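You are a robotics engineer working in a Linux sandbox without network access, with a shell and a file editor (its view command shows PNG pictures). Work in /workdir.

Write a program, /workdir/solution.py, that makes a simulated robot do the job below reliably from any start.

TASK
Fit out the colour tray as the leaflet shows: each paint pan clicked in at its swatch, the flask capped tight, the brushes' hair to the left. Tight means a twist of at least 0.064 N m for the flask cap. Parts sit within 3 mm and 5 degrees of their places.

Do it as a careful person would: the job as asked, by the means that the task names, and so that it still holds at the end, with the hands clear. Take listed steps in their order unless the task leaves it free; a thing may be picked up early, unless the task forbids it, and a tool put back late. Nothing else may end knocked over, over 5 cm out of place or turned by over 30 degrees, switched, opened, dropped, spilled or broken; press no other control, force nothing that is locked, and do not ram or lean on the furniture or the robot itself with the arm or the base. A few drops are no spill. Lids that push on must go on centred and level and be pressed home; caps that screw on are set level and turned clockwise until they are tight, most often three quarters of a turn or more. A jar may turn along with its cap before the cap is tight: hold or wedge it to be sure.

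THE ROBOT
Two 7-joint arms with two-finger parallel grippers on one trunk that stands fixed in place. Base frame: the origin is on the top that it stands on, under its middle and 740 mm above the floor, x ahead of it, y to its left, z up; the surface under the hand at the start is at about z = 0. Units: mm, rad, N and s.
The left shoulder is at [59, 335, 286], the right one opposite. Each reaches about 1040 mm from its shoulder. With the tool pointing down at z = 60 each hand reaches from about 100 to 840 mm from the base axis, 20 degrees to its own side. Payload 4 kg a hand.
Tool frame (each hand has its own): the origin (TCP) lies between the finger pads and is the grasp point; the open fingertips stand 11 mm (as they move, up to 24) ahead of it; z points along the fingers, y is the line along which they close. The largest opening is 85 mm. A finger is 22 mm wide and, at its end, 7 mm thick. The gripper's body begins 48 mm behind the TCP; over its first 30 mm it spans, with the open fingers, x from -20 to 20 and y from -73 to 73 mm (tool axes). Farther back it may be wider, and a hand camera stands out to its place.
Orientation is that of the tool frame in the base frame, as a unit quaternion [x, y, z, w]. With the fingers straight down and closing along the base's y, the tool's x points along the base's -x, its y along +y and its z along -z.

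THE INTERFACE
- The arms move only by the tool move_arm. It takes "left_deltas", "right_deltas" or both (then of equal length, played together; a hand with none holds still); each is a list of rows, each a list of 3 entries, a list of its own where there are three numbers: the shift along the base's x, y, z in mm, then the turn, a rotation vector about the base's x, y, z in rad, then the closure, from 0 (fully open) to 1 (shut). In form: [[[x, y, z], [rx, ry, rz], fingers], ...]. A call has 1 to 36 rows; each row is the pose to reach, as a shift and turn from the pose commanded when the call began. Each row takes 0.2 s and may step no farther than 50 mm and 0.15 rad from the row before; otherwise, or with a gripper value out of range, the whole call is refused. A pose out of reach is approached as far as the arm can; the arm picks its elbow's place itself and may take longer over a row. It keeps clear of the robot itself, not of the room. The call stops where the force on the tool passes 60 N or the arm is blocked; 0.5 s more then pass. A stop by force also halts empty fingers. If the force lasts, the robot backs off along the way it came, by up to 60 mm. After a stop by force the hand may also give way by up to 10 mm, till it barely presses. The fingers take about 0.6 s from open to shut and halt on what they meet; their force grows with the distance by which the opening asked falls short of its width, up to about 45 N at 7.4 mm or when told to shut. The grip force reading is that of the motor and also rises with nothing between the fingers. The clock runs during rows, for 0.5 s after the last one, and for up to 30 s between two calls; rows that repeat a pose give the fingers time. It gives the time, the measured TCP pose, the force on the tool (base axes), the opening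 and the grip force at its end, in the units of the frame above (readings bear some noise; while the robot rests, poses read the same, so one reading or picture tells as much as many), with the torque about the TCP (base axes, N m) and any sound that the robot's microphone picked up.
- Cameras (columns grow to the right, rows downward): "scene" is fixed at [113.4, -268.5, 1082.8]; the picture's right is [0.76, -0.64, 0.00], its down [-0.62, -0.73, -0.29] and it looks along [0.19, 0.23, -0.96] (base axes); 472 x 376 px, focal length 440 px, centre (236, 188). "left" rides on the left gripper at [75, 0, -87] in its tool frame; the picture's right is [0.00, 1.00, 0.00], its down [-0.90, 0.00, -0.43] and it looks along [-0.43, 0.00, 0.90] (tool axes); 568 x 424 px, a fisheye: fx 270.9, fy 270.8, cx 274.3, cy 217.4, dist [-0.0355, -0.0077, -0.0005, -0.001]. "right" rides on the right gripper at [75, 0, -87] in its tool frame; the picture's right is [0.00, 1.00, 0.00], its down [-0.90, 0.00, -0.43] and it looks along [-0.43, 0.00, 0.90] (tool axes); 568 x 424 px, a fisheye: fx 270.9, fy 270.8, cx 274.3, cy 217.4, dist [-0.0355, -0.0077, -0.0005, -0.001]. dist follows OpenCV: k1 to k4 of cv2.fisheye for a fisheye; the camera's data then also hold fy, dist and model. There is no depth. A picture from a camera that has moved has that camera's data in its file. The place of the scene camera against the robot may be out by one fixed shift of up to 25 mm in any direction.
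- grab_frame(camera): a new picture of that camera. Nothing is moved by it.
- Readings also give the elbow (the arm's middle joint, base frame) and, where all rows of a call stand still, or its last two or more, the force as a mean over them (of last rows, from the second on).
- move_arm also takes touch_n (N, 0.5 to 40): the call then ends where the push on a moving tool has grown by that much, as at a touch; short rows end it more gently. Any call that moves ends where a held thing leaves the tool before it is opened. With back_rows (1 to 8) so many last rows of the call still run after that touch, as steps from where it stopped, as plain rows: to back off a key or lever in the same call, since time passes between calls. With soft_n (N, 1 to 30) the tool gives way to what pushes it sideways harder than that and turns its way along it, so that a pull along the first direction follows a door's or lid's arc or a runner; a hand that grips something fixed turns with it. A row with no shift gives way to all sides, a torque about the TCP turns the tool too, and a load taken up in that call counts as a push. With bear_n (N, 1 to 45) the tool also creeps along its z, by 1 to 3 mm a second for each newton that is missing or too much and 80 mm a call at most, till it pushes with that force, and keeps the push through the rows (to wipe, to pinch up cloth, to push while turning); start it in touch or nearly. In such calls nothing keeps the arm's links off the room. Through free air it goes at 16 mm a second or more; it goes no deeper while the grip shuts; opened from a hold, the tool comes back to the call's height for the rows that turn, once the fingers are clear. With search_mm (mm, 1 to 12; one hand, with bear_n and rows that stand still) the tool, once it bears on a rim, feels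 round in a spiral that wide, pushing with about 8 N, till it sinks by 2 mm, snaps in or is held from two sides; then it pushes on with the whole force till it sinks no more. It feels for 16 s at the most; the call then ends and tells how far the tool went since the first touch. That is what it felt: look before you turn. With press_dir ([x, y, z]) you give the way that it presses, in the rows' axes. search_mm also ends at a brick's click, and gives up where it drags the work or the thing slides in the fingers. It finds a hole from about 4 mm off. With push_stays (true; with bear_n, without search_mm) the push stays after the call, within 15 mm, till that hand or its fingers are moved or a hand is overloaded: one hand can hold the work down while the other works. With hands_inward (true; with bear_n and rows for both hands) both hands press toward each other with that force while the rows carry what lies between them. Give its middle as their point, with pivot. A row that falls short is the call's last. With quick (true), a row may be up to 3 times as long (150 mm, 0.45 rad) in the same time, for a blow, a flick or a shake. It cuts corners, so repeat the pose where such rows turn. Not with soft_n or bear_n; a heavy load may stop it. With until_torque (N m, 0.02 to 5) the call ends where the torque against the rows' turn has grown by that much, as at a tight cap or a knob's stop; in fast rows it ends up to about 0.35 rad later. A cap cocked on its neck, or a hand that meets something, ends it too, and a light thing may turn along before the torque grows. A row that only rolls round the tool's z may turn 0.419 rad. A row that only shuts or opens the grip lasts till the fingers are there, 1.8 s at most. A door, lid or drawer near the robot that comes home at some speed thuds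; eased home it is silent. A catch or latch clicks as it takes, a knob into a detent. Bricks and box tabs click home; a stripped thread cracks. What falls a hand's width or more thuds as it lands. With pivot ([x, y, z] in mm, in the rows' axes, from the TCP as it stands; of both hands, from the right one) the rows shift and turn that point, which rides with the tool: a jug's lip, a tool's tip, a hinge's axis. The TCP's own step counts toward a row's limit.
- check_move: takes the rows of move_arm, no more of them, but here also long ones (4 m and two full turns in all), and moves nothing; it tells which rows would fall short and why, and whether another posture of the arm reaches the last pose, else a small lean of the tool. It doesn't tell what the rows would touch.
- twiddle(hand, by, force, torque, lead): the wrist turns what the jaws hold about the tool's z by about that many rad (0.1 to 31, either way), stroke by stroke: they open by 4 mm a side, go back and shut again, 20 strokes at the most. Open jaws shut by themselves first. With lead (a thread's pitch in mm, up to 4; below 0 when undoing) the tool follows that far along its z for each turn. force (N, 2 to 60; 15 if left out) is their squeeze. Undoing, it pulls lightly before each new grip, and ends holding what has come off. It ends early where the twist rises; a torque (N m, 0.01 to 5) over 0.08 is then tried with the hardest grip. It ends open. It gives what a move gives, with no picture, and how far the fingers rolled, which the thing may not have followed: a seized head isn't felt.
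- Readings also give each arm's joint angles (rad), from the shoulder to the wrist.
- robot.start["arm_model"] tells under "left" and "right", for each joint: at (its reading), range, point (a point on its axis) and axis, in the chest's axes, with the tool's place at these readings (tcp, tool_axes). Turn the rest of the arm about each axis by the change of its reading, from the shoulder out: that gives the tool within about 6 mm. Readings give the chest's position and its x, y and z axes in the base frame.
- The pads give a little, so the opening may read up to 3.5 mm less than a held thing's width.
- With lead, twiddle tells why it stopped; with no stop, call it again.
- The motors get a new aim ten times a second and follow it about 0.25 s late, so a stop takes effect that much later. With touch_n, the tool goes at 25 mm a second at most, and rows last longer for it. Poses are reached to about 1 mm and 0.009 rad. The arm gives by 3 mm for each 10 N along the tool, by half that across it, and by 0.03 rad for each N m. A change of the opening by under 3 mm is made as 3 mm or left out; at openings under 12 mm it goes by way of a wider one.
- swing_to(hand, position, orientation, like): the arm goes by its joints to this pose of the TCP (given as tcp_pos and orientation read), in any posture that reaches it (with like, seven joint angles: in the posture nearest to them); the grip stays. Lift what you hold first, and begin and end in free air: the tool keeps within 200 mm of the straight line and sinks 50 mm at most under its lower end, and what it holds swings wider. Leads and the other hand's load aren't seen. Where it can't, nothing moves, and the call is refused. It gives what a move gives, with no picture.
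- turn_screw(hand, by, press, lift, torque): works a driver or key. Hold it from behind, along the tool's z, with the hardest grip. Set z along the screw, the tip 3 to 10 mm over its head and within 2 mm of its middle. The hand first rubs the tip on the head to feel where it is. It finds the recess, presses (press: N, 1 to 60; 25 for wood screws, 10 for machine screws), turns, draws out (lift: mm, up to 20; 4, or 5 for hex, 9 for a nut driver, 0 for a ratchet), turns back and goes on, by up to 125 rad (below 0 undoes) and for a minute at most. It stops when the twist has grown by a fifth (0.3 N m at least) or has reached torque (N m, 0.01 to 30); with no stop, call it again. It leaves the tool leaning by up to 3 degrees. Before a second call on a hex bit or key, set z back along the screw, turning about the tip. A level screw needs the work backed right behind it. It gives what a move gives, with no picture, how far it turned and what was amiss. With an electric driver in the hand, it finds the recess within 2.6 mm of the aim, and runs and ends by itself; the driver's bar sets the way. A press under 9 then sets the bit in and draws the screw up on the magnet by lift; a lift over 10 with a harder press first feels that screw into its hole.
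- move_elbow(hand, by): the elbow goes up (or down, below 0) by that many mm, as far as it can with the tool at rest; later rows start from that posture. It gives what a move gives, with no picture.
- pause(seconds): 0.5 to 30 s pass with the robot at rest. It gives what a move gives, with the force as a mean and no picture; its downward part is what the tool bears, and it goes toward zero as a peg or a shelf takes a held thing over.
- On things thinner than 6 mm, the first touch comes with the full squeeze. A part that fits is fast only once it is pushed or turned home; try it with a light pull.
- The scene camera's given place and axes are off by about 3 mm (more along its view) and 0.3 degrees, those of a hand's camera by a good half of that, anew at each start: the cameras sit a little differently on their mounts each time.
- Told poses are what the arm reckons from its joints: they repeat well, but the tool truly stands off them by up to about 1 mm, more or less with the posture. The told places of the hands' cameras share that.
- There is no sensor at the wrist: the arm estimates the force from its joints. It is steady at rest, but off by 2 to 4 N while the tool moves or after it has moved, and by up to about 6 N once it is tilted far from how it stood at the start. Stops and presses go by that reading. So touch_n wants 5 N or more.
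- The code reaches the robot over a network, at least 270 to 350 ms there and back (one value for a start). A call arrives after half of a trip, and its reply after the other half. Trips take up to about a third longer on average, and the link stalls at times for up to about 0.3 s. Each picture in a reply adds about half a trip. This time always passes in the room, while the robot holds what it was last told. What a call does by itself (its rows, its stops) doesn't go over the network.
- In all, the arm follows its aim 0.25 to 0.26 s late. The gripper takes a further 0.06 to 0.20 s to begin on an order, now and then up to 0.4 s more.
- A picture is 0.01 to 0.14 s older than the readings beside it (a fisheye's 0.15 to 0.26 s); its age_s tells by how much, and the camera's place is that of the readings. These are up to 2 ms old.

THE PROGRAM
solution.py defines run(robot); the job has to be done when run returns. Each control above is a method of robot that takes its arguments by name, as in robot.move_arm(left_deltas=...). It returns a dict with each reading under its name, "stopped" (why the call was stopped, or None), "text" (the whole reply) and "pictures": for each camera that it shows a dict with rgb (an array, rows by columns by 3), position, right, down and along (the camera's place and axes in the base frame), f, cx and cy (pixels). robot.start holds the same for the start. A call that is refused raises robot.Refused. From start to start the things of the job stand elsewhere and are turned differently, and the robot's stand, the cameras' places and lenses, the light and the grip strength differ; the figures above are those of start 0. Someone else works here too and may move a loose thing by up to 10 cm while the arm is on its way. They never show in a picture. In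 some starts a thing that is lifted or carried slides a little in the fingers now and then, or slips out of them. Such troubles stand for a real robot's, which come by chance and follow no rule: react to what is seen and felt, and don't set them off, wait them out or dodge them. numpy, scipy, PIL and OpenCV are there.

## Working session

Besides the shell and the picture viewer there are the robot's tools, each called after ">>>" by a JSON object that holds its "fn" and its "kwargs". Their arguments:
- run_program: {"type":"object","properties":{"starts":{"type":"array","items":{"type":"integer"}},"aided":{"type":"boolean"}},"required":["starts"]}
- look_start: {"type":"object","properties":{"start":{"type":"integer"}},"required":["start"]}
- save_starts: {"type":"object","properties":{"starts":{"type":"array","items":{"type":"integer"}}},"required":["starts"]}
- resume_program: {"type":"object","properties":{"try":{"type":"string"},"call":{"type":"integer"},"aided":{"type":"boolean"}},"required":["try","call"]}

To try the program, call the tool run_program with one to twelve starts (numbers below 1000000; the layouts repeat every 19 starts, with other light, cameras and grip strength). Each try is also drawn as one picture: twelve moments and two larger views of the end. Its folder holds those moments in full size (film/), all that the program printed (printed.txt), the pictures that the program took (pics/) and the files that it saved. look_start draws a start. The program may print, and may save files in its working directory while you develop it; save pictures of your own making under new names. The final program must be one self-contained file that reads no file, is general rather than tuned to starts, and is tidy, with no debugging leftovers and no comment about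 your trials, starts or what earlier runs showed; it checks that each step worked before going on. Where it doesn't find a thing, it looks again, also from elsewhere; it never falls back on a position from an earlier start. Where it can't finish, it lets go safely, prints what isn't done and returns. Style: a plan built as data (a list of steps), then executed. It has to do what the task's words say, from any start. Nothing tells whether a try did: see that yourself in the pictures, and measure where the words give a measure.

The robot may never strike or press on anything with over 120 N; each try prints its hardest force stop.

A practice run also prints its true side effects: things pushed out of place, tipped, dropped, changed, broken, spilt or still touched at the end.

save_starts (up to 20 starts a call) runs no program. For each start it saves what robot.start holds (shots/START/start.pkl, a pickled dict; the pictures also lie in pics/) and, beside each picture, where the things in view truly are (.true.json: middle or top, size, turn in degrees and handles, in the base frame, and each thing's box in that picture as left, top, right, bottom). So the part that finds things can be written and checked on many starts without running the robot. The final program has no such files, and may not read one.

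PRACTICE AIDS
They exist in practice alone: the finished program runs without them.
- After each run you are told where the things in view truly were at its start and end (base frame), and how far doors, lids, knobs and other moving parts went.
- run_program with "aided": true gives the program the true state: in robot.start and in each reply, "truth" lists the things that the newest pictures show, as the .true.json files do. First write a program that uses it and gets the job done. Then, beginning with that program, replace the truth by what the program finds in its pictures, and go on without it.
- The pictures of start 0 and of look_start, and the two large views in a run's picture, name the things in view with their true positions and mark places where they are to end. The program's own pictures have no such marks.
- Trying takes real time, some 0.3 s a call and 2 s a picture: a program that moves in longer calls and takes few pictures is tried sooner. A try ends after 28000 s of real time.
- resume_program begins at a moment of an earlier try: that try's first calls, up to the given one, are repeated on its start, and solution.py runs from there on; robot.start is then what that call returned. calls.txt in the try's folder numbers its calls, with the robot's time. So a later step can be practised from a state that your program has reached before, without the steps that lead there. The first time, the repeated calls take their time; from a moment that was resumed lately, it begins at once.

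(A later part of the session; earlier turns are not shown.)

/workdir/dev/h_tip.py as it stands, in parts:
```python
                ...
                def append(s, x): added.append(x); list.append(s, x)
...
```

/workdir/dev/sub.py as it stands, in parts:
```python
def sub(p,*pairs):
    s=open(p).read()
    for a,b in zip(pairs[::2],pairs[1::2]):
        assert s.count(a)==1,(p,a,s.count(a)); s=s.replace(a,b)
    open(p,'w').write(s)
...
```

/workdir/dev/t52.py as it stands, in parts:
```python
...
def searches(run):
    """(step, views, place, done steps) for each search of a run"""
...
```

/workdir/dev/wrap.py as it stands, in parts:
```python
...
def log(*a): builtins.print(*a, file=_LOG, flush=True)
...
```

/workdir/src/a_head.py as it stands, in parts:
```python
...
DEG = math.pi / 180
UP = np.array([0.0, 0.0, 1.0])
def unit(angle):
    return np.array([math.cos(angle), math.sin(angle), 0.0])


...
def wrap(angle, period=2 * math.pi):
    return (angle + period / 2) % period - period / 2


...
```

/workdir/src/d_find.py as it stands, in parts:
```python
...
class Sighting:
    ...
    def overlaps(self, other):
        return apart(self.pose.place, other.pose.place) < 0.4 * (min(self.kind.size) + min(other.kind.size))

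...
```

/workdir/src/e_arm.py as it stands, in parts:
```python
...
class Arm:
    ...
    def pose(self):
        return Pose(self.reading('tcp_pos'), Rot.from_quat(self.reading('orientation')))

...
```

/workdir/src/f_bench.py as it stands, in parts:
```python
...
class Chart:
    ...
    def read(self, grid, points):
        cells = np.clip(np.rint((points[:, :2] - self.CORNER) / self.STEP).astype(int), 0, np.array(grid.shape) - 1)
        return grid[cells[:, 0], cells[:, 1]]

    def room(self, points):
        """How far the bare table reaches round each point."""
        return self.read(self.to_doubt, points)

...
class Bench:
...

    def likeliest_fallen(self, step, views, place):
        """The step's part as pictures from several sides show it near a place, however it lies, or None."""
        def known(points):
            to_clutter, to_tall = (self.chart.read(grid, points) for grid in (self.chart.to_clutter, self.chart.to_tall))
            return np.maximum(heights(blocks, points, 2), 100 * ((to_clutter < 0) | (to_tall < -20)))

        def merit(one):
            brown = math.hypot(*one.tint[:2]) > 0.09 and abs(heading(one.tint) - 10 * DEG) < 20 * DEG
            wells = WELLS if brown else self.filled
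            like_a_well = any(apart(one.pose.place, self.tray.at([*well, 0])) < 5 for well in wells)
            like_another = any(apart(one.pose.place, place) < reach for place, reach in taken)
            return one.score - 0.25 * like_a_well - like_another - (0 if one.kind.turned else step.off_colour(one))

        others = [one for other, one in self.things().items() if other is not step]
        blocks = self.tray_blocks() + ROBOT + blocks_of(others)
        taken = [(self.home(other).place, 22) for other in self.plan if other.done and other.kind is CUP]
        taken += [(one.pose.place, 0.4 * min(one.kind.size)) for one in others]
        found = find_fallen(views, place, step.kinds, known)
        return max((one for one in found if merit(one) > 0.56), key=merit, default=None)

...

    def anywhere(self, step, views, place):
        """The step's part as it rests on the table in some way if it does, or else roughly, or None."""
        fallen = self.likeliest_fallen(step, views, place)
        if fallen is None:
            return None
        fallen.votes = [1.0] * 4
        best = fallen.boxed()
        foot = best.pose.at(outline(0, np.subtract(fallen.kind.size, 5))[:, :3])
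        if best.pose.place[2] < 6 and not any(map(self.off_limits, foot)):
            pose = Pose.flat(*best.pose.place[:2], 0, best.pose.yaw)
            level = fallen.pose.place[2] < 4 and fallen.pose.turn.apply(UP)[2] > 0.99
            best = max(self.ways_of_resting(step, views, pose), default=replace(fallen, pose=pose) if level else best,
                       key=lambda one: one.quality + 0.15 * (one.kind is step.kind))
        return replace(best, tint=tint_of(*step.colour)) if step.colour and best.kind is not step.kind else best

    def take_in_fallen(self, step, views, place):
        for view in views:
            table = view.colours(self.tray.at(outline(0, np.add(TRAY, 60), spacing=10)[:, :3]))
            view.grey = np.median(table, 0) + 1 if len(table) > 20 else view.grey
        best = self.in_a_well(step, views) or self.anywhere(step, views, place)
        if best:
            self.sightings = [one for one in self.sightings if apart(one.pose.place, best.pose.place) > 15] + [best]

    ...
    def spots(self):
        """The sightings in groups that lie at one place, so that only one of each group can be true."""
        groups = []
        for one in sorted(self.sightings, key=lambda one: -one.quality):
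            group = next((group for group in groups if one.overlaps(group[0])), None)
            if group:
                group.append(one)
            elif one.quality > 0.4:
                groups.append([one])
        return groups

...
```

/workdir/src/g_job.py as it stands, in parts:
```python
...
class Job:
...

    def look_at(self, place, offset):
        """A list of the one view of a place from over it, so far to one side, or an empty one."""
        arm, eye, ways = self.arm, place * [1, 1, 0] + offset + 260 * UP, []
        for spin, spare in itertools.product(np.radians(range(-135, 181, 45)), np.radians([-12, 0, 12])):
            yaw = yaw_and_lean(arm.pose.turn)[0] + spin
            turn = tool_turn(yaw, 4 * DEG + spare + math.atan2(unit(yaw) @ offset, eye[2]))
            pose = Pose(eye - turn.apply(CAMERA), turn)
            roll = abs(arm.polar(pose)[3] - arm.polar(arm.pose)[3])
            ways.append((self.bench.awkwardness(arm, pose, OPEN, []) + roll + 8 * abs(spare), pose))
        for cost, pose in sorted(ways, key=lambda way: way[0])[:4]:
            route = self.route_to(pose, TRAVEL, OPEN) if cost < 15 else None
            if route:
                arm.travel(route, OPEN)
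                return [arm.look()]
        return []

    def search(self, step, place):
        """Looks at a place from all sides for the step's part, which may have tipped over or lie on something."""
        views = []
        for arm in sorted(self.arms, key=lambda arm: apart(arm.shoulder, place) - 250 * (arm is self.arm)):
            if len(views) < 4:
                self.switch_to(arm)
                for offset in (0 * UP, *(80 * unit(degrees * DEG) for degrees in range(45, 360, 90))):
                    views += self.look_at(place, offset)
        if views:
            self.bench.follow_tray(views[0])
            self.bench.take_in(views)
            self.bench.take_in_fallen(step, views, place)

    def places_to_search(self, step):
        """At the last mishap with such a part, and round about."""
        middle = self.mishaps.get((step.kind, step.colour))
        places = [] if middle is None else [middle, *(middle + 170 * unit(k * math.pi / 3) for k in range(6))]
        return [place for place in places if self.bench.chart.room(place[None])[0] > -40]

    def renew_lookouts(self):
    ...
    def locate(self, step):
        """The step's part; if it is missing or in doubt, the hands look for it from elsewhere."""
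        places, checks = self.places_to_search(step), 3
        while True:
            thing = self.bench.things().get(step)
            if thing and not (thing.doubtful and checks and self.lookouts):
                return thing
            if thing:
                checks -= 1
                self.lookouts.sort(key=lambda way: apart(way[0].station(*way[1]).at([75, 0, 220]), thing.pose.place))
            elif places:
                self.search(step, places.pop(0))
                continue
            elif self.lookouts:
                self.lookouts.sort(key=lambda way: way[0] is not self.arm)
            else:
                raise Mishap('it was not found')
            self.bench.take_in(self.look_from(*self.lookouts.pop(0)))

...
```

```bash
cd /workdir && cat dev/t54.py dev/sum.py dev/wrap.py dev/sub.py
```

```text
exec(open('dev/t53.py').read().split('\nif __name__')[0])
# all searches of a run that follow a drop: best candidates by merit
src=open('src/f_bench.py').read(); i=src.index('    def likeliest_fallen'); j=src.index('    def ways_of_resting')
import textwrap; code=textwrap.dedent(src[i:j]).replace("    return max((one","    _ALL[:]=[(merit(o),o) for o in found]\n    return None\n    return max((one").replace("found = find_fallen(views, place, step.kinds, known)","found = list(find_fallen(views, place, step.kinds, known))")
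_ALL=[]; exec(code); Bench.likeliest_fallen=likeliest_fallen
for run in sys.argv[1:]:
    B,S=cases(run); L=open(f'runs/{run}/log.txt').read()
    drops=[int(m[1]) for m in re.finditer(r'^#(\d+) [^\n]*\n(?:   dropped\n)?!! [^\n]*(?:test drop|slipped out)',L,re.M)]
    for n in drops:
        name,views,place,done,k=next(r for r in S if r[4]>n)
        for s in B.plan: s.done=s.name in done
        step=next(s for s in B.plan if s.name==name); B.follow_tray(views[0])
        if apart(place,B.tray.place)>230: continue
        for view in views:
            table = view.colours(B.tray.at(outline(0, np.add(TRAY, 60), spacing=10)[:, :3]))
            view.grey = np.median(table, 0) + 1 if len(table) > 20 else view.grey
        B.likeliest_fallen(step,views,place); out=[]; seen=[]
        for m,o in sorted(_ALL,key=lambda r:-r[0]):
            if m>.38 and all(apart(o.pose.place,p)>12 for p in seen) and len(seen)<4:
                seen.append(o.pose.place); out.append('%.2f%s@%d,%d,%d'%(m,'T%d'%o.kind.height if o.kind.turned else '',*B.tray.inverse().at(o.pose.place)))
        print(run[:3]+run[-4:],name,k,*out,flush=True)
import sys,re,glob
for pat in sys.argv[1:]:
  for d in sorted(glob.glob('/workdir/runs/'+pat+'*')):
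    L=open(d+'/log.txt').read().split('\n'); out=[]; t=0; cur=None; things=0
    for l in L:
        g=re.match(r'#(\d+) ([\d.]+) ([lr]) ',l)
        if g: t=float(g[2]); n=g[1]
        if l.startswith('== '):
            if cur: out.append('%s %ds%s'%(cur[0],t-cur[1],cur[2]))
            cur=[l[3:].split(' cpu')[0].replace(' pan',''),t,'']
            if not out: out.append('survey %ds'%t)
        if l.startswith('   things'):
            things+=1
            if things==1: out0=[x for x in l[10:].split(' MISSING')[0].split('; ') if '?' in x]+[l.split('MISSING')[1].strip()]
            elif cur: cur[2]+=' look'
        if cur is None:
            if l.startswith('!!'): out.append(l)
            continue
        if l.startswith('   take'): w=l.split(); cur[2]+=' '+w[-6][0]+('' if w[-1]=='direct' else '>'+w[-2])
        if 'search_mm' in l: cur[2]+=' S'
        elif 'bear_n' in l: cur[2]+=' P'
        if l.startswith('   seat'): w=l.split(); cur[2]+=' %s%s'%('' if w[1]=='True' else 'FAIL#%s:'%n,w[3])
        if l.startswith('   fallen'): cur[2]+=' F'+('-' if l.endswith('None') else '')
        if ' swing_to' in l: cur[2]+=' UNTW'
        if 'leant' in l: cur[2]+=' LEANT#'+n
        if l.startswith('   twist'): cur[2]+=' T'+l.split()[1]
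        if l.startswith('   held'):
            m=re.findall(r'\[[^]]*\]',l)
            if m[0]!=m[1]: cur[2]+=' slid#%s%s'%(n,m[1])
        if l.startswith('!!'): cur[2]+=' !#%s %s!'%(n,l.split(': ',1)[-1][:70])
        if 'heard' in l and 'snap' not in l: cur[2]+=' #%s %s'%(n,re.search(r'heard[^\']*',l)[0])
        if g and re.search(r'stopped in',l) and 'touch' not in l.split('stopped in')[1] and 'search_mm' not in l: cur[2]+=' STOP#%s %s'%(n,l.split('hand): ')[-1][:40])
    out.append('%s %ds%s'%(cur[0],t-cur[1],cur[2]))
    print(d.split('/')[-1],out0,' | '.join(out),'|',L[-2])


# ======== development logging
import builtins, time as _time, pickle as _pickle
_LOG = open('log.txt', 'w'); np.set_printoptions(precision=1, suppress=True, linewidth=250)
def log(*a): builtins.print(*a, file=_LOG, flush=True)
def print(*a): builtins.print(*a); log('!!', *a)
_S = {'step': None, 'n': 0, 'rec': [], 'cap': 1800}
class _Robot:
    def __init__(s, r): s.r = r; s.start = r.start; s.Refused = r.Refused
    def __getattr__(s, name):
        def call(**kw):
            r = getattr(s.r, name)(**kw); _S['n'] += 1
            if r.get('time_s', 0) > _S['cap']: raise SystemError('time cap')
            side = next((k.split('_')[0] for k in kw if k.endswith('_deltas')), kw.get('hand', kw.get('camera')))
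            if name == 'grab_frame':
                st = _S['step']; key = st.name.split()[0] if st and st.colour else st.kind.name if st else 'tray'
                tr = [(t['name'][:8], t['centre'], t['yaw'], t['tilt']) for t in r.get('truth', []) if key in t['name'] or 'tray' in t['name']]
                log(f"#{_S['n']} pic {side}", tr or ''); _S['pic'] = r['pictures'][side]; _S['truth'] = r.get('truth'); return r
            if name == 'check_move':
                if 'fall short' in r['text']: log(f"#{_S['n']} check", r['text'][:200])
                return r
            rows = kw.get(side + '_deltas', [])
            extra = [l[:160] for l in r['text'].split('\n') if not l.startswith(('left_', 'right_', 'chest', 'time_s', 'stopped')) and 'joints allow' not in l]
            yl = np.degrees(yaw_and_lean(Rot.from_quat(r[side + '_orientation'])))
            log(f"#{_S['n']} {r['time_s']:.1f} {side[0]} {'' if name == 'move_arm' else name}{len(rows)}", {k: v for k, v in kw.items() if not k.endswith('_deltas')} or '', np.array(r[side + '_tcp_pos']), yl, 'w', r[side + '_gripper_width'], 'F', np.array(r[side + '_force']), 'Mz', r[side + '_moment'][2], (r['stopped'] or '')[:150].replace('the force on the tool changed by as much as was asked', 'touch').split('; the commanded')[0], extra or '', 'q', np.degrees(r[side + '_joint angles']).astype(int))
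            return r
        return call
def _wrap(cls, name, before=None, after=None):
    f = getattr(cls, name)
    def g(self, *a, **k):
        m = before(self, *a) if before else None
        r = f(self, *a, **k)
        if after: after(self, r, m, *a)
        return r
    setattr(cls, name, g)
def _p(p): return '%s %.1f' % (p.place, p.yaw / DEG)
def _start(self, step): _S['step'] = step; log('==', step.name, 'cpu %.0f' % _time.process_time())
_wrap(Job, 'carry_out', _start)
_wrap(Job, 'choose', after=lambda s, r, m, step, thing, *a: log('   take', _p(thing.pose), thing.kind.size, 'q%.2f%s' % (thing.quality, 'R' * thing.rough), thing.support, s.arm.side, 'w', r[0].width, 'lean %.0f' % (r[0].lean / DEG), 'direct' if r[1] else 'staged'))
_wrap(Bench, 'take_in', after=lambda s, r, m, v: log('   things', '; '.join('%s %d,%d q%d/%d%s' % (k.name[:7], *t.pose.place[:2], 100 * t.quality, t.support, '?' if t.doubtful else '') for k, t in s.things().items()), 'MISSING', [k.name for k in s.plan if not k.done and k not in s.things()]))
def _seat(f):
    def g(arm, goal):
        r = f(arm, goal); log('   seat', r, 'above %.1f' % (_S['above'])); return r
    return g
lay_in, click_in, screw_on = map(_seat, (lay_in, click_in, screw_on))
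_twist = twist_held
def twist_held(arm):
    r = _twist(arm); log('   twist %.3f' % r); return r
_wrap(Job, 'survey', after=lambda s, r, m: log('   mounts', [a.mount for a in s.arms], _p(s.bench.tray)))
def _ch(s, view, step):
    _S['rec'].append(dict(n=_S['n'], pic=_S['pic'], truth=_S['truth'], step=step.name, kind=step.kind.name, mount=s.arm.mount, width=s.arm.width, hw=s.hold.width, tool=(s.arm.pose.place, s.arm.pose.turn.as_quat()), held=(s.held.place, s.held.turn.as_quat()), tray=(s.bench.tray.place, s.bench.tray.yaw)))
    return s.held
_wrap(Job, 'check_held', _ch, lambda s, r, m, view, step: log('   held', m.place, '->', s.held.place, 'part at', _p(s.arm.pose * s.held), 'tray', _p(s.bench.tray)))
_wrap(Bench, 'likeliest_fallen', after=lambda s, r, m, step, views, place: log('   fallen', len(views), 'views at', place, r and (_p(r.pose), r.kind.size, r.kind.height, '%.2f' % r.score, 'tilt %.0f' % math.degrees(math.acos(min(1, r.pose.turn.apply(UP)[2]))))))
def _rec(self, step, place): log('!! %s: %s' % (step.name, step.fault)); builtins.print(step.name + ':', step.fault)
_wrap(Job, 'recover', _rec)
def _route(s, r, m, goal, height, vias=()):
    if len(vias): log('   vias', [np.round(v * [1, 1 / DEG, 1, 1 / DEG, 1 / DEG]) for v in vias])
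_wrap(Arm, 'route', after=_route)
_refit = refit_tray
def refit_tray(view, pose, filled):
    f = _refit(view, pose, filled); _S['fit'] = f; return f
_wrap(Bench, 'follow_tray', after=lambda s, r, m, v: log('   tray', r, _S['fit'] and 'share %.2f seen %.2f dz %.1f' % (_S['fit'].share, _S['fit'].seen, _S['fit'].pose.place[2])))
_sight = sight
def sight(view, kind, pose, reach=(3, 3, 6), score=0.9, proof=0.6):
    r = _sight(view, kind, pose, reach, score, proof)
    if reach[0] == 7: log('   sight', r and (_p(r.pose), 'share %.2f' % r.share, np.round(r.tint * 100)))
    return r
_run = run
def run(robot):
    try: _run(_Robot(robot))
    except SystemError: print('time cap')
    finally: _pickle.dump(_S['rec'], open('held.pkl', 'wb')); log('cpu %.0f' % _time.process_time())
_above = above
def above(arm, goal):
    _S['above'] = _above(arm, goal); return _S['above']
def sub(p,*pairs):
    s=open(p).read()
    for a,b in zip(pairs[::2],pairs[1::2]):
        assert s.count(a)==1,(p,a,s.count(a)); s=s.replace(a,b)
    open(p,'w').write(s)
def between(p,a,b,new):
    s=open(p).read(); i=s.index(a); j=s.index(b,i) if b else len(s); open(p,'w').write(s[:i]+new+s[j:])
```

```bash
cd /workdir && cat > /tmp/e1.py <<'EOF'
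exec(open('dev/sub.py').read())
sub('src/g_job.py',
'''    def look_at(self, place, offset):
        """A list of the one view of a place from over it, so far to one side, or an empty one."""
        arm, eye, ways = self.arm, place * [1, 1, 0] + offset + 260 * UP, []
''','''    def look_at(self, place, offset):
        """A list of the one view of a place from so far over it and to one side, or an empty one."""
        arm, eye, ways = self.arm, place * [1, 1, 0] + offset, []
''',
'''    def search(self, step, place):
''','''    def search(self, step, place, height=260, proof=0.56):
''',
'''                for offset in (0 * UP, *(80 * unit(degrees * DEG) for degrees in range(45, 360, 90))):
                    views += self.look_at(place, offset)
''','''                for aside in (0 * UP, *(0.31 * unit(degrees * DEG) for degrees in range(45, 360, 90))):
                    views += self.look_at(place, height * (UP + aside))
''',
'''take_in_fallen(step, views, place)''','''take_in_fallen(step, views, place, proof)''',
'''    def places_to_search(self, step):
        """At the last mishap with such a part, and round about."""
        middle = self.mishaps.get((step.kind, step.colour))
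        places = [] if middle is None else [middle, *(middle + 170 * unit(k * math.pi / 3) for k in range(6))]
        return [place for place in places if self.bench.chart.room(place[None])[0] > -40]
''','''    def searches(self, step):
        """From near at the last mishap with such a part, round about, and there again for fainter signs of it."""
        middle = self.mishaps.get((step.kind, step.colour))
        if middle is None:
            return []
        ring = [(middle + 170 * unit(k * math.pi / 3),) for k in range(6)]
        rows = [(middle, 200), *ring, (middle, 210, 0.48)]
        return [row for row in rows if self.bench.chart.room(row[0][None])[0] > -40]
''',
'''places, checks = self.places_to_search(step), 3''','''searches, checks = self.searches(step), 3''',
'''            elif places:
                self.search(step, places.pop(0))
''','''            elif searches:
                self.search(step, *searches.pop(0))
''')
sub('src/f_bench.py',
'def likeliest_fallen(self, step, views, place):','def likeliest_fallen(self, step, views, place, proof):',
'merit(one) > 0.56','merit(one) > proof',
'0.25 * like_a_well','0.32 * like_a_well',
'def anywhere(self, step, views, place):','def anywhere(self, step, views, place, proof):',
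'self.likeliest_fallen(step, views, place)','self.likeliest_fallen(step, views, place, proof)',
'def take_in_fallen(self, step, views, place):','def take_in_fallen(self, step, views, place, proof):',
'self.anywhere(step, views, place)','self.anywhere(step, views, place, proof)',
'''        for one in sorted(self.sightings, key=lambda one: -one.quality):
            group = next((group for group in groups if one.overlaps(group[0])), None)
            if group:
                group.append(one)
            elif one.quality > 0.4:
''','''        for one in sorted(self.sightings, key=lambda one: -one.quality):
            group = next((group for group in groups if one.overlaps(group[0])), None)
            printed = self.chart and self.chart.read(self.chart.to_tall, one.pose.place[None])[0] < 0
            if group:
                group.append(one)
            elif one.quality > (0.8 if printed else 0.4):
''')
sub('dev/wrap.py','r, m, step, views, place: log(','r, m, step, views, place, proof: log(')
EOF
python /tmp/e1.py && sed -i 's/B.likeliest_fallen(step,views,place)/B.likeliest_fallen(step,views,place,0.56)/' dev/t53.py dev/t54.py && dev/build.sh && cat dev/t51.py && cat dev/h_late.py && ls runs | tail -30
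```

```text
exec(open('dev/t43.py').read().split("if __name__")[0])
cv2.setNumThreads(1)
def truth_of(run):
    n=int(run.split('start')[1])%19; return truth(n)
for run in sys.argv[1:]:
    B,vs=bench_of(run); T=truth_of(run); th=B.things(); out=[]
    for s in B.plan:
        t=th.get(s)
        if t is None: out.append(s.name+' MISSING'); continue
        key=s.name.split()[0] if s.colour else s.kind.name
        c=[x for x in T if key in x['name'] and (s.kind.name in x['name'])]
        d=min((apart(x['centre'],t.pose.place) for x in c),default=None)
        if (d is not None and d>6 and s.kind is not BRUSH) or t.doubtful: out.append('%s(%d,%d) d=%s q%.2f/%d%s'%(s.name,*t.pose.place[:2],d and int(d),t.quality,t.support,'?'*int(t.doubtful)))
    junk=[sp[0] for sp in B.spots() if not any(o in th.values() for o in sp)]
    print(run,out,'junk',['%s(%d,%d)%.2f/%d'%(j.kind.name,*j.pose.place[:2],j.quality,j.support) for j in junk if j.quality>.55],flush=True)

_follow = Arm.follow
def _slip_follow(arm, route, opening=None):
    step = _S['step']
    if step and step.name in _SLIPS and arm.opening < arm.width - 2 and _S['job'].bench.off_limits(route[-1].place):
        back = _SLIPS.pop(step.name); goal = route[-1].place
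        k = next((k for k, p in enumerate(route) if apart(p.place, goal) <= back and k > 1), len(route) - 2)
        k = min(k, len(route) - 2); w = arm.width + 12
        poses = [p for leg in itertools.pairwise([arm.pose, *route[:k + 2]]) for p in line(*leg)]
        if len(poses) > 30: arm.move(poses[:-12]); poses = poses[-12:]
        rows = arm.rows(poses)
        for row in rows[arm.side + '_deltas'][-2:]: row[2] = 1 - w / 85
        arm.reply = arm.robot.move_arm(**rows); arm.opening = w
        log('   dropped'); raise Mishap('test drop')
    return _follow(arm, route, opening)
Arm.follow = _slip_follow
_wrap(Job, 'survey', lambda s: _S.update(job=s))
_SLIPS = {}
_real_run = _run
def _run(robot):
    import os
    n = int(os.getcwd().split('start')[-1]); rng = np.random.default_rng(n)
    for s in make_plan(list(PAINTS)):
        if rng.random() < 0.55: _SLIPS[s.name] = rng.uniform(20, 120)
    log('   cases', _SLIPS); _S['cap'] = 2600
    _real_run(robot)
026_start1057
027_start1057
028_start2016
028_start2026
029_start2015
029_start2019
029_start2023
029_start2024
029_start2027
029_start2029
030_start2014
030_start2015
030_start2017
030_start2018
030_start2020
030_start2027
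031_start2021
031_start2022
031_start2025
031_start2027
031_start2028
031_start2030
031_start2031
031_start2032
032_start2021
032_start2025
032_start2027
032_start2028
033_start2025
033_start2027
```

```bash
cd /workdir && cat dev/t43.py | head -40; sed -i "s/    print(run,out,/    print(run,'tall',int(min(B.chart.read(B.chart.to_tall,t.pose.place[None])[0] for t in th.values())),'q%.2f'%min(t.quality for t in th.values()),out,/" dev/t51.py; (timeout 550 python dev/t51.py $(cd runs; ls -d 029_* 030_start201[45]) > /tmp/o1.txt 2>&1 & timeout 550 python dev/t51.py $(cd runs; ls -d 030_start201[78] 030_start2020 031_start202[1258] 031_start203*) > /tmp/o2.txt 2>&1; wait); cat /tmp/o1.txt /tmp/o2.txt
```

```text
exec(open('dev/lib.py').read())
def bench_of(run):
    P=[p for p in run_pics(run) if p['step'] is None]; vs=[p['view'] for p in P]
    m=[l for l in open(f'runs/{run}/log.txt') if l.startswith('   mounts')][0]; t=re.findall(r'-?[\d.]+',m.split(')]')[-1])
    B=Bench(); B.tray=Pose.flat(float(t[0]),float(t[1]),0,float(t[3])*DEG); B.plan=make_plan(list(PAINTS)); B.take_in(vs); B.draw_chart(vs); return B,vs
def chart_pic(B,vs,name=''):
    C=B.chart
    x,y=np.meshgrid(np.arange(-400,900,5.),np.arange(-900,900,5.),indexing='ij'); P=np.dstack([x,y,0*x]); rgb=0; W=1e-9
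    for v in vs: px=v.pixels(P); d=np.linalg.norm(P-v.place,axis=2); w=v.shows(px)*(300/d)**4; rgb=rgb+w[...,None]*v.sample(px)/v.grey; W=W+w
    a=np.clip(rgb/W[...,None]*130,0,255).astype(np.uint8)[...,::-1].copy()
    for m,c in ((C.to_clutter>0,(0,255,0)),(C.to_tall>0,(0,0,255))): cv2.drawContours(a,cv2.findContours(m.astype(np.uint8),cv2.RETR_LIST,cv2.CHAIN_APPROX_NONE)[0],-1,c,1)
    o=a[::-1,::-1][20:-30,20:-10].copy(); cv2.putText(o,name,(5,15),0,.5,(0,255,255),1); return o
if __name__=='__main__':
    B,vs=bench_of('021_start29'); cv2.imwrite('v/b.png',cv2.resize(chart_pic(B,vs),None,fx=3,fy=3))
    class F: start={'right_tcp_pos':[532.4,-455.4,28.4],'right_orientation':tool_turn(-47.1*DEG,0).as_quat(),'right_joint angles':[0]*6+[156*DEG],'right_gripper_width':47.9}
    A=Arm(F,'right'); A.opening=40; goal=Pose(np.array([340,100,48.5]),tool_turn(30*DEG,0))
    a,b=A.ends(goal,75); print(a,b)
    for p in A.route(goal,75):
        h=hand_balls(p,48); print(p.place.astype(int),'%.1f'%B.risk(A,p,h),[int(g.min()) for g in B.chart.gaps(np.vstack([h,A.forearm_balls(p)]))])
029_start2015 tall 38 q0.75 [] junk ['pan(460,22)0.55/4']
029_start2019 tall 45 q0.82 [] junk []
029_start2023 tall 20 q0.81 [] junk []
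029_start2024 tall 50 q0.83 [] junk ['pan(460,-130)0.66/5']
029_start2027 tall 28 q0.78 [] junk ['eraser(368,-214)0.61/4', 'pan(242,504)0.61/2']
029_start2029 tall 28 q0.77 [] junk ['pan(241,406)0.57/2', 'pan(461,31)0.56/4']
030_start2014 tall 45 q0.84 [] junk []
030_start2015 tall 55 q0.66 ['blue brush(472,6) d=1 q0.66/1?'] junk ['pan(461,-14)0.56/4']
030_start2017 tall 30 q0.79 ['red brush MISSING'] junk ['eraser(434,-241)0.69/3']
030_start2018 tall 20 q0.83 [] junk []
030_start2020 tall 20 q0.79 ['red brush MISSING'] junk []
031_start2021 tall 28 q0.72 ['grey pan(242,232) d=None q0.72/2?'] junk []
031_start2022 tall 42 q0.76 [] junk ['pan(566,-51)0.68/4']
031_start2025 tall 60 q0.79 [] junk []
031_start2028 tall 20 q0.88 [] junk []
031_start2030 tall 21 q0.81 [] junk []
031_start2031 tall 31 q0.75 ['mixing tile(456,-315) d=1 q0.75/1?'] junk ['cap(-49,-443)0.57/1']
031_start2032 tall 31 q0.83 [] junk ['pan(241,405)0.61/2']
```

>>> {"fn": "run_program", "kwargs": {"starts": [2033,2034,2035,2036,2037,2038,2039,2040]}}

```text
start 2033: the program ran to its end; ended at 625 s after 329 calls; force stops 0; side effects: none; picture: runs/034_start2033/film.png
truly, at the start (base frame, mm): colour tray middle [332.0, -65.0, 17.0], turned -90.0 degrees; square water flask middle [258.0, -341.0, 26.0], turned -76.0 degrees; brass dipper cup middle [450.0, -264.0, 14.0], turned -44.0 degrees; brass dipper cup middle [146.0, -268.0, 14.0], turned -165.0 degrees; putty eraser middle [181.0, -158.0, 8.0], turned -20.0 degrees; china mixing tile middle [487.0, -407.0, 8.0], turned -135.0 degrees; red pocket brush middle [512.0, -81.0, 16.0], turned -86.0 degrees; blue pocket brush middle [475.0, -84.0, 16.0], turned -86.0 degrees; yellow paint pan middle [393.0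, 165.0, 6.0], turned -83.0 degrees; orange paint pan middle [120.0, 162.0, 6.0], turned 12.0 degrees; red paint pan middle [510.0, 104.0, 6.0], turned 114.0 degrees; pink paint pan middle [262.0, 128.0, 6.0], turned -79.0 degrees; purple paint pan middle [392.0, 247.0, 6.0], turned 70.0 degrees; blue paint pan middle [107.0, 107.0, 6.0], turned -91.0 degrees; teal paint pan middle [238.0, 247.0, 6.0], turned 172.0 degrees; green paint pan middle [493.0, 203.0, 6.0], turned -136.0 degrees
truly, at the end (base frame, mm): colour tray middle [329.0, -60.0, 17.0], turned -89.0 degrees; square water flask middle [390.0, -121.0, 40.0], turned -1.0 degrees; brass dipper cup middle [391.0, -181.0, 28.0], turned 46.0 degrees; brass dipper cup middle [333.0, -182.0, 28.0], turned 152.0 degrees; putty eraser middle [332.0, -122.0, 22.0], turned 91.0 degrees; china mixing tile middle [270.0, -155.0, 22.0], turned 90.0 degrees; red pocket brush middle [278.0, -7.0, 29.0], turned -89.0 degrees; blue pocket brush middle [249.0, -7.0, 29.0], turned -89.0 degrees; yellow paint pan middle [382.0, 73.0, 20.0], turned -89.0 degrees; orange paint pan middle [383.0, 44.0, 20.0], turned -90.0 degrees; red paint pan middle [383.0, 15.0, 20.0], turned 91.0 degrees; pink paint pan middle [384.0, -14.0, 20.0], turned -90.0 degrees; purple paint pan middle [384.0, -43.0, 20.0], turned 91.0 degrees; blue paint pan middle [384.0, -72.0, 20.0], turned -90.0 degrees; teal paint pan middle [328.0, 72.0, 20.0], turned 90.0 degrees; green paint pan middle [329.0, 43.0, 20.0], turned -90.0 degrees
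blue pan: it is not where it was seen

start 2034: the program ran to its end; ended at 742 s after 364 calls; force stops 0; side effects: none; picture: runs/034_start2034/film.png
truly, at the start (base frame, mm): colour tray middle [338.0, 20.0, 17.0], turned -90.0 degrees; square water flask middle [158.0, -53.0, 26.0], turned 171.0 degrees; brass dipper cup middle [218.0, -209.0, 14.0], turned -76.0 degrees; brass dipper cup middle [482.0, -149.0, 14.0], turned 74.0 degrees; putty eraser middle [379.0, -199.0, 8.0], turned -62.0 degrees; china mixing tile middle [487.0, -239.0, 8.0], turned -91.0 degrees; red pocket brush middle [508.0, 7.0, 16.0], turned -90.0 degrees; blue pocket brush middle [471.0, 7.0, 16.0], turned -90.0 degrees; yellow paint pan middle [490.0, 141.0, 6.0], turned -99.0 degrees; red paint pan middle [502.0, 209.0, 6.0], turned -68.0 degrees; pink paint pan middle [273.0, 270.0, 6.0], turned -95.0 degrees; purple paint pan middle [412.0, 416.0, 6.0], turned 54.0 degrees; blue paint pan middle [135.0, 169.0, 6.0], turned -124.0 degrees; teal paint pan middle [384.0, 265.0, 6.0], turned 11.0 degrees; green paint pan middle [494.0, 300.0, 6.0], turned -116.0 degrees; beige paint pan middle [205.0, 187.0, 6.0], turned -89.0 degrees
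truly, at the end (base frame, mm): colour tray middle [337.0, 19.0, 17.0], turned -90.0 degrees; square water flask middle [397.0, -42.0, 40.0], turned -92.0 degrees; brass dipper cup middle [398.0, -103.0, 28.0], turned -95.0 degrees; brass dipper cup middle [339.0, -102.0, 28.0], turned 104.0 degrees; putty eraser middle [340.0, -42.0, 22.0], turned -90.0 degrees; china mixing tile middle [277.0, -75.0, 22.0], turned -90.0 degrees; red pocket brush middle [287.0, 72.0, 29.0], turned -90.0 degrees; blue pocket brush middle [258.0, 72.0, 29.0], turned -90.0 degrees; yellow paint pan middle [391.0, 152.0, 20.0], turned 90.0 degrees; orange paint pan middle [391.0, 123.0, 20.0], turned 91.0 degrees; red paint pan middle [391.0, 94.0, 20.0], turned -89.0 degrees; pink paint pan middle [392.0, 65.0, 20.0], turned 89.0 degrees; purple paint pan middle [392.0, 36.0, 20.0], turned 90.0 degrees; blue paint pan middle [392.0, 7.0, 20.0], turned -90.0 degrees; teal paint pan middle [337.0, 151.0, 20.0], turned -90.0 degrees; green paint pan middle [337.0, 122.0, 20.0], turned -90.0 degrees

start 2035: the program ran to its end; ended at 615 s after 306 calls; force stops 0; side effects: none; picture: runs/034_start2035/film.png
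truly, at the start (base frame, mm): colour tray middle [338.0, 114.0, 17.0], turned -94.0 degrees; square water flask middle [220.0, -94.0, 26.0], turned -175.0 degrees; brass dipper cup middle [312.0, -259.0, 14.0], turned -109.0 degrees; brass dipper cup middle [350.0, -145.0, 14.0], turned -39.0 degrees; putty eraser middle [411.0, -106.0, 8.0], turned -143.0 degrees; china mixing tile middle [487.0, -261.0, 8.0], turned -59.0 degrees; red pocket brush middle [519.0, 120.0, 16.0], turned -90.0 degrees; blue pocket brush middle [482.0, 120.0, 16.0], turned -90.0 degrees; yellow paint pan middle [486.0, 278.0, 6.0], turned 42.0 degrees; orange paint pan middle [66.0, 448.0, 6.0], turned 3.0 degrees; red paint pan middle [362.0, 393.0, 6.0], turned -101.0 degrees; pink paint pan middle [314.0, 396.0, 6.0], turned -97.0 degrees; purple paint pan middle [429.0, 540.0, 6.0], turned 88.0 degrees; blue paint pan middle [103.0, 166.0, 6.0], turned -2.0 degrees; teal paint pan middle [234.0, 455.0, 6.0], turned 157.0 degrees; green paint pan middle [424.0, 318.0, 6.0], turned -104.0 degrees
truly, at the end (base frame, mm): colour tray middle [336.0, 115.0, 17.0], turned -93.0 degrees; square water flask middle [392.0, 49.0, 40.0], turned 175.0 degrees; brass dipper cup middle [388.0, -11.0, 28.0], turned -45.0 degrees; brass dipper cup middle [330.0, -7.0, 28.0], turned -43.0 degrees; putty eraser middle [334.0, 53.0, 22.0], turned -93.0 degrees; china mixing tile middle [270.0, 24.0, 22.0], turned -93.0 degrees; red pocket brush middle [289.0, 171.0, 29.0], turned -94.0 degrees; blue pocket brush middle [260.0, 172.0, 29.0], turned -93.0 degrees; yellow paint pan middle [398.0, 243.0, 20.0], turned 87.0 degrees; orange paint pan middle [397.0, 214.0, 20.0], turned -93.0 degrees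; red paint pan middle [395.0, 186.0, 20.0], turned -93.0 degrees; pink paint pan middle [393.0, 157.0, 20.0], turned -93.0 degrees; purple paint pan middle [392.0, 128.0, 20.0], turned 87.0 degrees; blue paint pan middle [390.0, 99.0, 20.0], turned -93.0 degrees; teal paint pan middle [344.0, 247.0, 20.0], turned 87.0 degrees; green paint pan middle [343.0, 218.0, 20.0], turned -93.0 degrees

start 2036: the program ran to its end; ended at 1126 s after 592 calls; force stops 0; side effects: none; picture: runs/034_start2036/film.png
truly, at the start (base frame, mm): colour tray middle [345.0, -6.0, 17.0], turned -88.0 degrees; square water flask middle [153.0, -156.0, 26.0], turned -47.0 degrees; brass dipper cup middle [221.0, -234.0, 14.0], turned 10.0 degrees; brass dipper cup middle [286.0, -332.0, 14.0], turned -87.0 degrees; putty eraser middle [373.0, -293.0, 8.0], turned 10.0 degrees; china mixing tile middle [473.0, -245.0, 8.0], turned 165.0 degrees; red pocket brush middle [519.0, 20.0, 16.0], turned -90.0 degrees; blue pocket brush middle [482.0, 20.0, 16.0], turned -90.0 degrees; yellow paint pan middle [295.0, 318.0, 6.0], turned -99.0 degrees; orange paint pan middle [198.0, 339.0, 6.0], turned 58.0 degrees; red paint pan middle [383.0, 250.0, 6.0], turned -89.0 degrees; pink paint pan middle [263.0, 223.0, 6.0], turned -78.0 degrees; purple paint pan middle [495.0, 340.0, 6.0], turned 29.0 degrees; blue paint pan middle [111.0, 128.0, 6.0], turned -112.0 degrees; teal paint pan middle [183.0, 257.0, 6.0], turned 162.0 degrees; green paint pan middle [456.0, 285.0, 6.0], turned -171.0 degrees
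truly, at the end (base frame, mm): colour tray middle [337.0, -15.0, 17.0], turned -89.0 degrees; square water flask middle [398.0, -76.0, 40.0], turned -1.0 degrees; brass dipper cup middle [399.0, -136.0, 28.0], turned 33.0 degrees; brass dipper cup middle [341.0, -137.0, 28.0], turned 151.0 degrees; putty eraser middle [340.0, -76.0, 22.0], turned 91.0 degrees; china mixing tile middle [278.0, -109.0, 22.0], turned 90.0 degrees; red pocket brush middle [287.0, 38.0, 29.0], turned -89.0 degrees; blue pocket brush middle [258.0, 38.0, 30.0], turned -89.0 degrees; yellow paint pan middle [390.0, 118.0, 20.0], turned -89.0 degrees; orange paint pan middle [391.0, 89.0, 20.0], turned 91.0 degrees; red paint pan middle [391.0, 60.0, 20.0], turned -89.0 degrees; pink paint pan middle [391.0, 31.0, 20.0], turned -90.0 degrees; purple paint pan middle [392.0, 2.0, 20.0], turned -89.0 degrees; blue paint pan middle [392.0, -27.0, 20.0], turned -89.0 degrees; teal paint pan middle [336.0, 117.0, 20.0], turned 90.0 degrees; green paint pan middle [337.0, 88.0, 20.0], turned 90.0 degrees
buff pan: it slipped out of the fingers
buff pan: it slipped out of the fingers
black pan: it slipped out of the fingers
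mixing tile: it could not be seated
front cup: it slipped out of the fingers
front cup: the fingers did not close on it
flask cap: it could not be seated

start 2037: the program ran to its end; ended at 670 s after 371 calls; force stops 0; side effects: none; picture: runs/034_start2037/film.png
truly, at the start (base frame, mm): colour tray middle [346.0, -140.0, 17.0], turned -91.0 degrees; square water flask middle [325.0, -355.0, 26.0], turned -96.0 degrees; brass dipper cup middle [490.0, -262.0, 14.0], turned -28.0 degrees; brass dipper cup middle [371.0, -415.0, 14.0], turned 60.0 degrees; putty eraser middle [126.0, -210.0, 8.0], turned 89.0 degrees; china mixing tile middle [455.0, -402.0, 8.0], turned 76.0 degrees; red pocket brush middle [519.0, -130.0, 16.0], turned -90.0 degrees; blue pocket brush middle [482.0, -130.0, 16.0], turned -90.0 degrees; yellow paint pan middle [259.0, 50.0, 6.0], turned -95.0 degrees; orange paint pan middle [107.0, 89.0, 6.0], turned -27.0 degrees; red paint pan middle [514.0, 77.0, 6.0], turned -72.0 degrees; pink paint pan middle [373.0, 137.0, 6.0], turned -111.0 degrees; purple paint pan middle [486.0, 176.0, 6.0], turned -47.0 degrees; blue paint pan middle [190.0, -23.0, 6.0], turned -90.0 degrees; teal paint pan middle [328.0, 185.0, 6.0], turned 110.0 degrees; green paint pan middle [436.0, 109.0, 6.0], turned -99.0 degrees
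truly, at the end (base frame, mm): colour tray middle [332.0, -132.0, 17.0], turned -92.0 degrees; square water flask middle [390.0, -196.0, 40.0], turned -94.0 degrees; brass dipper cup middle [389.0, -256.0, 28.0], turned -75.0 degrees; brass dipper cup middle [331.0, -254.0, 28.0], turned 80.0 degrees; putty eraser middle [333.0, -194.0, 22.0], turned 88.0 degrees; china mixing tile middle [270.0, -225.0, 22.0], turned 88.0 degrees; red pocket brush middle [284.0, -77.0, 29.0], turned -92.0 degrees; blue pocket brush middle [256.0, -75.0, 30.0], turned -92.0 degrees; yellow paint pan middle [392.0, -2.0, 20.0], turned -92.0 degrees; orange paint pan middle [391.0, -31.0, 20.0], turned 88.0 degrees; red paint pan middle [390.0, -60.0, 20.0], turned -92.0 degrees; pink paint pan middle [389.0, -89.0, 20.0], turned -93.0 degrees; purple paint pan middle [388.0, -118.0, 20.0], turned -92.0 degrees; blue paint pan middle [387.0, -147.0, 20.0], turned -92.0 degrees; teal paint pan middle [338.0, 0.0, 20.0], turned 88.0 degrees; green paint pan middle [337.0, -29.0, 20.0], turned -92.0 degrees
orange pan: it slipped out of the fingers
eraser: it could not be seated
blue brush: the fingers did not close on it

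start 2038: the program ran to its end; ended at 1107 s after 560 calls; force stops 0; side effects: none; picture: runs/034_start2038/film.png
truly, at the start (base frame, mm): colour tray middle [238.0, -30.0, 17.0], turned -90.0 degrees; square water flask middle [12.0, -111.0, 26.0], turned -174.0 degrees; brass dipper cup middle [411.0, -358.0, 14.0], turned 147.0 degrees; putty eraser middle [199.0, -253.0, 8.0], turned 40.0 degrees; china mixing tile middle [296.0, -339.0, 8.0], turned 92.0 degrees; red pocket brush middle [411.0, -61.0, 16.0], turned -93.0 degrees; blue pocket brush middle [374.0, -59.0, 16.0], turned -93.0 degrees; yellow paint pan middle [346.0, 208.0, 6.0], turned -105.0 degrees; orange paint pan middle [-11.0, 280.0, 6.0], turned 132.0 degrees; red paint pan middle [400.0, 106.0, 6.0], turned 160.0 degrees; pink paint pan middle [96.0, 177.0, 6.0], turned -120.0 degrees; purple paint pan middle [485.0, 292.0, 6.0], turned 60.0 degrees; blue paint pan middle [156.0, 178.0, 6.0], turned -100.0 degrees; teal paint pan middle [217.0, 229.0, 6.0], turned 23.0 degrees; green paint pan middle [241.0, 286.0, 6.0], turned 147.0 degrees; beige paint pan middle [230.0, 167.0, 6.0], turned -88.0 degrees
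truly, at the end (base frame, mm): colour tray middle [235.0, -29.0, 17.0], turned -90.0 degrees; square water flask middle [295.0, -91.0, 40.0], turned 87.0 degrees; brass dipper cup middle [294.0, -151.0, 29.0], turned 125.0 degrees; brass dipper cup middle [237.0, -150.0, 28.0], turned -115.0 degrees; putty eraser middle [237.0, -91.0, 22.0], turned 90.0 degrees; china mixing tile middle [175.0, -122.0, 22.0], turned 90.0 degrees; red pocket brush middle [186.0, 25.0, 29.0], turned -90.0 degrees; blue pocket brush middle [157.0, 26.0, 30.0], turned -90.0 degrees; yellow paint pan middle [292.0, 103.0, 20.0], turned 90.0 degrees; orange paint pan middle [291.0, 74.0, 20.0], turned -91.0 degrees; red paint pan middle [291.0, 45.0, 20.0], turned 89.0 degrees; pink paint pan middle [291.0, 16.0, 20.0], turned -91.0 degrees; purple paint pan middle [291.0, -13.0, 20.0], turned 90.0 degrees; blue paint pan middle [290.0, -42.0, 20.0], turned -90.0 degrees; teal paint pan middle [238.0, 103.0, 20.0], turned -90.0 degrees; green paint pan middle [237.0, 74.0, 20.0], turned 90.0 degrees
yellow pan: it is not where it was seen
pink pan: it slipped out of the fingers
pink pan: the fingers met something on the way down
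grey pan: it slipped out of the fingers
mixing tile: it slipped out of the fingers

start 2039: the program ran to its end; ended at 688 s after 333 calls; force stops 0; side effects: none; picture: runs/034_start2039/film.png
truly, at the start (base frame, mm): colour tray middle [344.0, 29.0, 17.0], turned -88.0 degrees; square water flask middle [257.0, -230.0, 26.0], turned -76.0 degrees; brass dipper cup middle [187.0, 64.0, 14.0], turned 47.0 degrees; brass dipper cup middle [460.0, -241.0, 14.0], turned 146.0 degrees; putty eraser middle [397.0, -206.0, 8.0], turned 78.0 degrees; china mixing tile middle [85.0, -189.0, 8.0], turned 94.0 degrees; red pocket brush middle [519.0, 20.0, 16.0], turned -90.0 degrees; blue pocket brush middle [482.0, 20.0, 16.0], turned -90.0 degrees; yellow paint pan middle [375.0, 274.0, 6.0], turned -94.0 degrees; orange paint pan middle [225.0, 392.0, 6.0], turned -68.0 degrees; red paint pan middle [507.0, 233.0, 6.0], turned -100.0 degrees; pink paint pan middle [293.0, 288.0, 6.0], turned -115.0 degrees; purple paint pan middle [461.0, 401.0, 6.0], turned -162.0 degrees; blue paint pan middle [168.0, 134.0, 6.0], turned 63.0 degrees; teal paint pan middle [302.0, 355.0, 6.0], turned 165.0 degrees; green paint pan middle [447.0, 229.0, 6.0], turned -129.0 degrees
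truly, at the end (base frame, mm): colour tray middle [339.0, 26.0, 17.0], turned -87.0 degrees; square water flask middle [403.0, -32.0, 40.0], turned 1.0 degrees; brass dipper cup middle [348.0, -96.0, 28.0], turned 6.0 degrees; brass dipper cup middle [406.0, -92.0, 29.0], turned -166.0 degrees; putty eraser middle [345.0, -35.0, 22.0], turned 93.0 degrees; china mixing tile middle [284.0, -71.0, 22.0], turned 94.0 degrees; red pocket brush middle [286.0, 76.0, 29.0], turned -87.0 degrees; blue pocket brush middle [257.0, 75.0, 29.0], turned -86.0 degrees; yellow paint pan middle [387.0, 161.0, 20.0], turned -88.0 degrees; orange paint pan middle [388.0, 132.0, 20.0], turned -87.0 degrees; red paint pan middle [390.0, 103.0, 20.0], turned -87.0 degrees; pink paint pan middle [392.0, 74.0, 20.0], turned -87.0 degrees; purple paint pan middle [393.0, 45.0, 20.0], turned 93.0 degrees; blue paint pan middle [395.0, 16.0, 20.0], turned 93.0 degrees; teal paint pan middle [333.0, 158.0, 20.0], turned 93.0 degrees; green paint pan middle [334.0, 129.0, 20.0], turned -86.0 degrees
yellow pan: it is not where it was seen

start 2040: the program ran to its end; ended at 615 s after 291 calls; force stops 0; side effects: none; picture: runs/034_start2040/film.png
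truly, at the start (base frame, mm): colour tray middle [241.0, -28.0, 17.0], turned 180.0 degrees; square water flask middle [304.0, -232.0, 26.0], turned 5.0 degrees; brass dipper cup middle [389.0, -263.0, 14.0], turned -175.0 degrees; brass dipper cup middle [548.0, -466.0, 14.0], turned 74.0 degrees; putty eraser middle [467.0, -134.0, 8.0], turned 45.0 degrees; china mixing tile middle [320.0, -445.0, 8.0], turned 66.0 degrees; red pocket brush middle [514.0, -11.0, 16.0], turned -84.0 degrees; blue pocket brush middle [477.0, -15.0, 16.0], turned -84.0 degrees; yellow paint pan middle [396.0, 205.0, 6.0], turned -125.0 degrees; orange paint pan middle [152.0, 218.0, 6.0], turned 69.0 degrees; red paint pan middle [497.0, 113.0, 6.0], turned -67.0 degrees; pink paint pan middle [246.0, 128.0, 6.0], turned -55.0 degrees; purple paint pan middle [494.0, 248.0, 6.0], turned -10.0 degrees; blue paint pan middle [136.0, 120.0, 6.0], turned 1.0 degrees; teal paint pan middle [191.0, 120.0, 6.0], turned -110.0 degrees; green paint pan middle [467.0, 193.0, 6.0], turned 38.0 degrees
truly, at the end (base frame, mm): colour tray middle [240.0, -27.0, 17.0], turned 180.0 degrees; square water flask middle [178.0, -87.0, 40.0], turned 88.0 degrees; brass dipper cup middle [119.0, -87.0, 28.0], turned -107.0 degrees; brass dipper cup middle [119.0, -29.0, 28.0], turned 140.0 degrees; putty eraser middle [178.0, -28.0, 22.0], turned 0.0 degrees; china mixing tile middle [147.0, 34.0, 22.0], turned 180.0 degrees; red pocket brush middle [294.0, 23.0, 29.0], turned 180.0 degrees; blue pocket brush middle [295.0, 52.0, 29.0], turned 180.0 degrees; yellow paint pan middle [372.0, -82.0, 20.0], turned -180.0 degrees; orange paint pan middle [343.0, -82.0, 20.0], turned 0.0 degrees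; red paint pan middle [314.0, -82.0, 20.0], turned -180.0 degrees; pink paint pan middle [285.0, -82.0, 20.0], turned 180.0 degrees; purple paint pan middle [256.0, -82.0, 20.0], turned 180.0 degrees; blue paint pan middle [227.0, -82.0, 20.0], turned -1.0 degrees; teal paint pan middle [372.0, -28.0, 20.0], turned 0.0 degrees; green paint pan middle [343.0, -28.0, 20.0], turned 0.0 degrees
```

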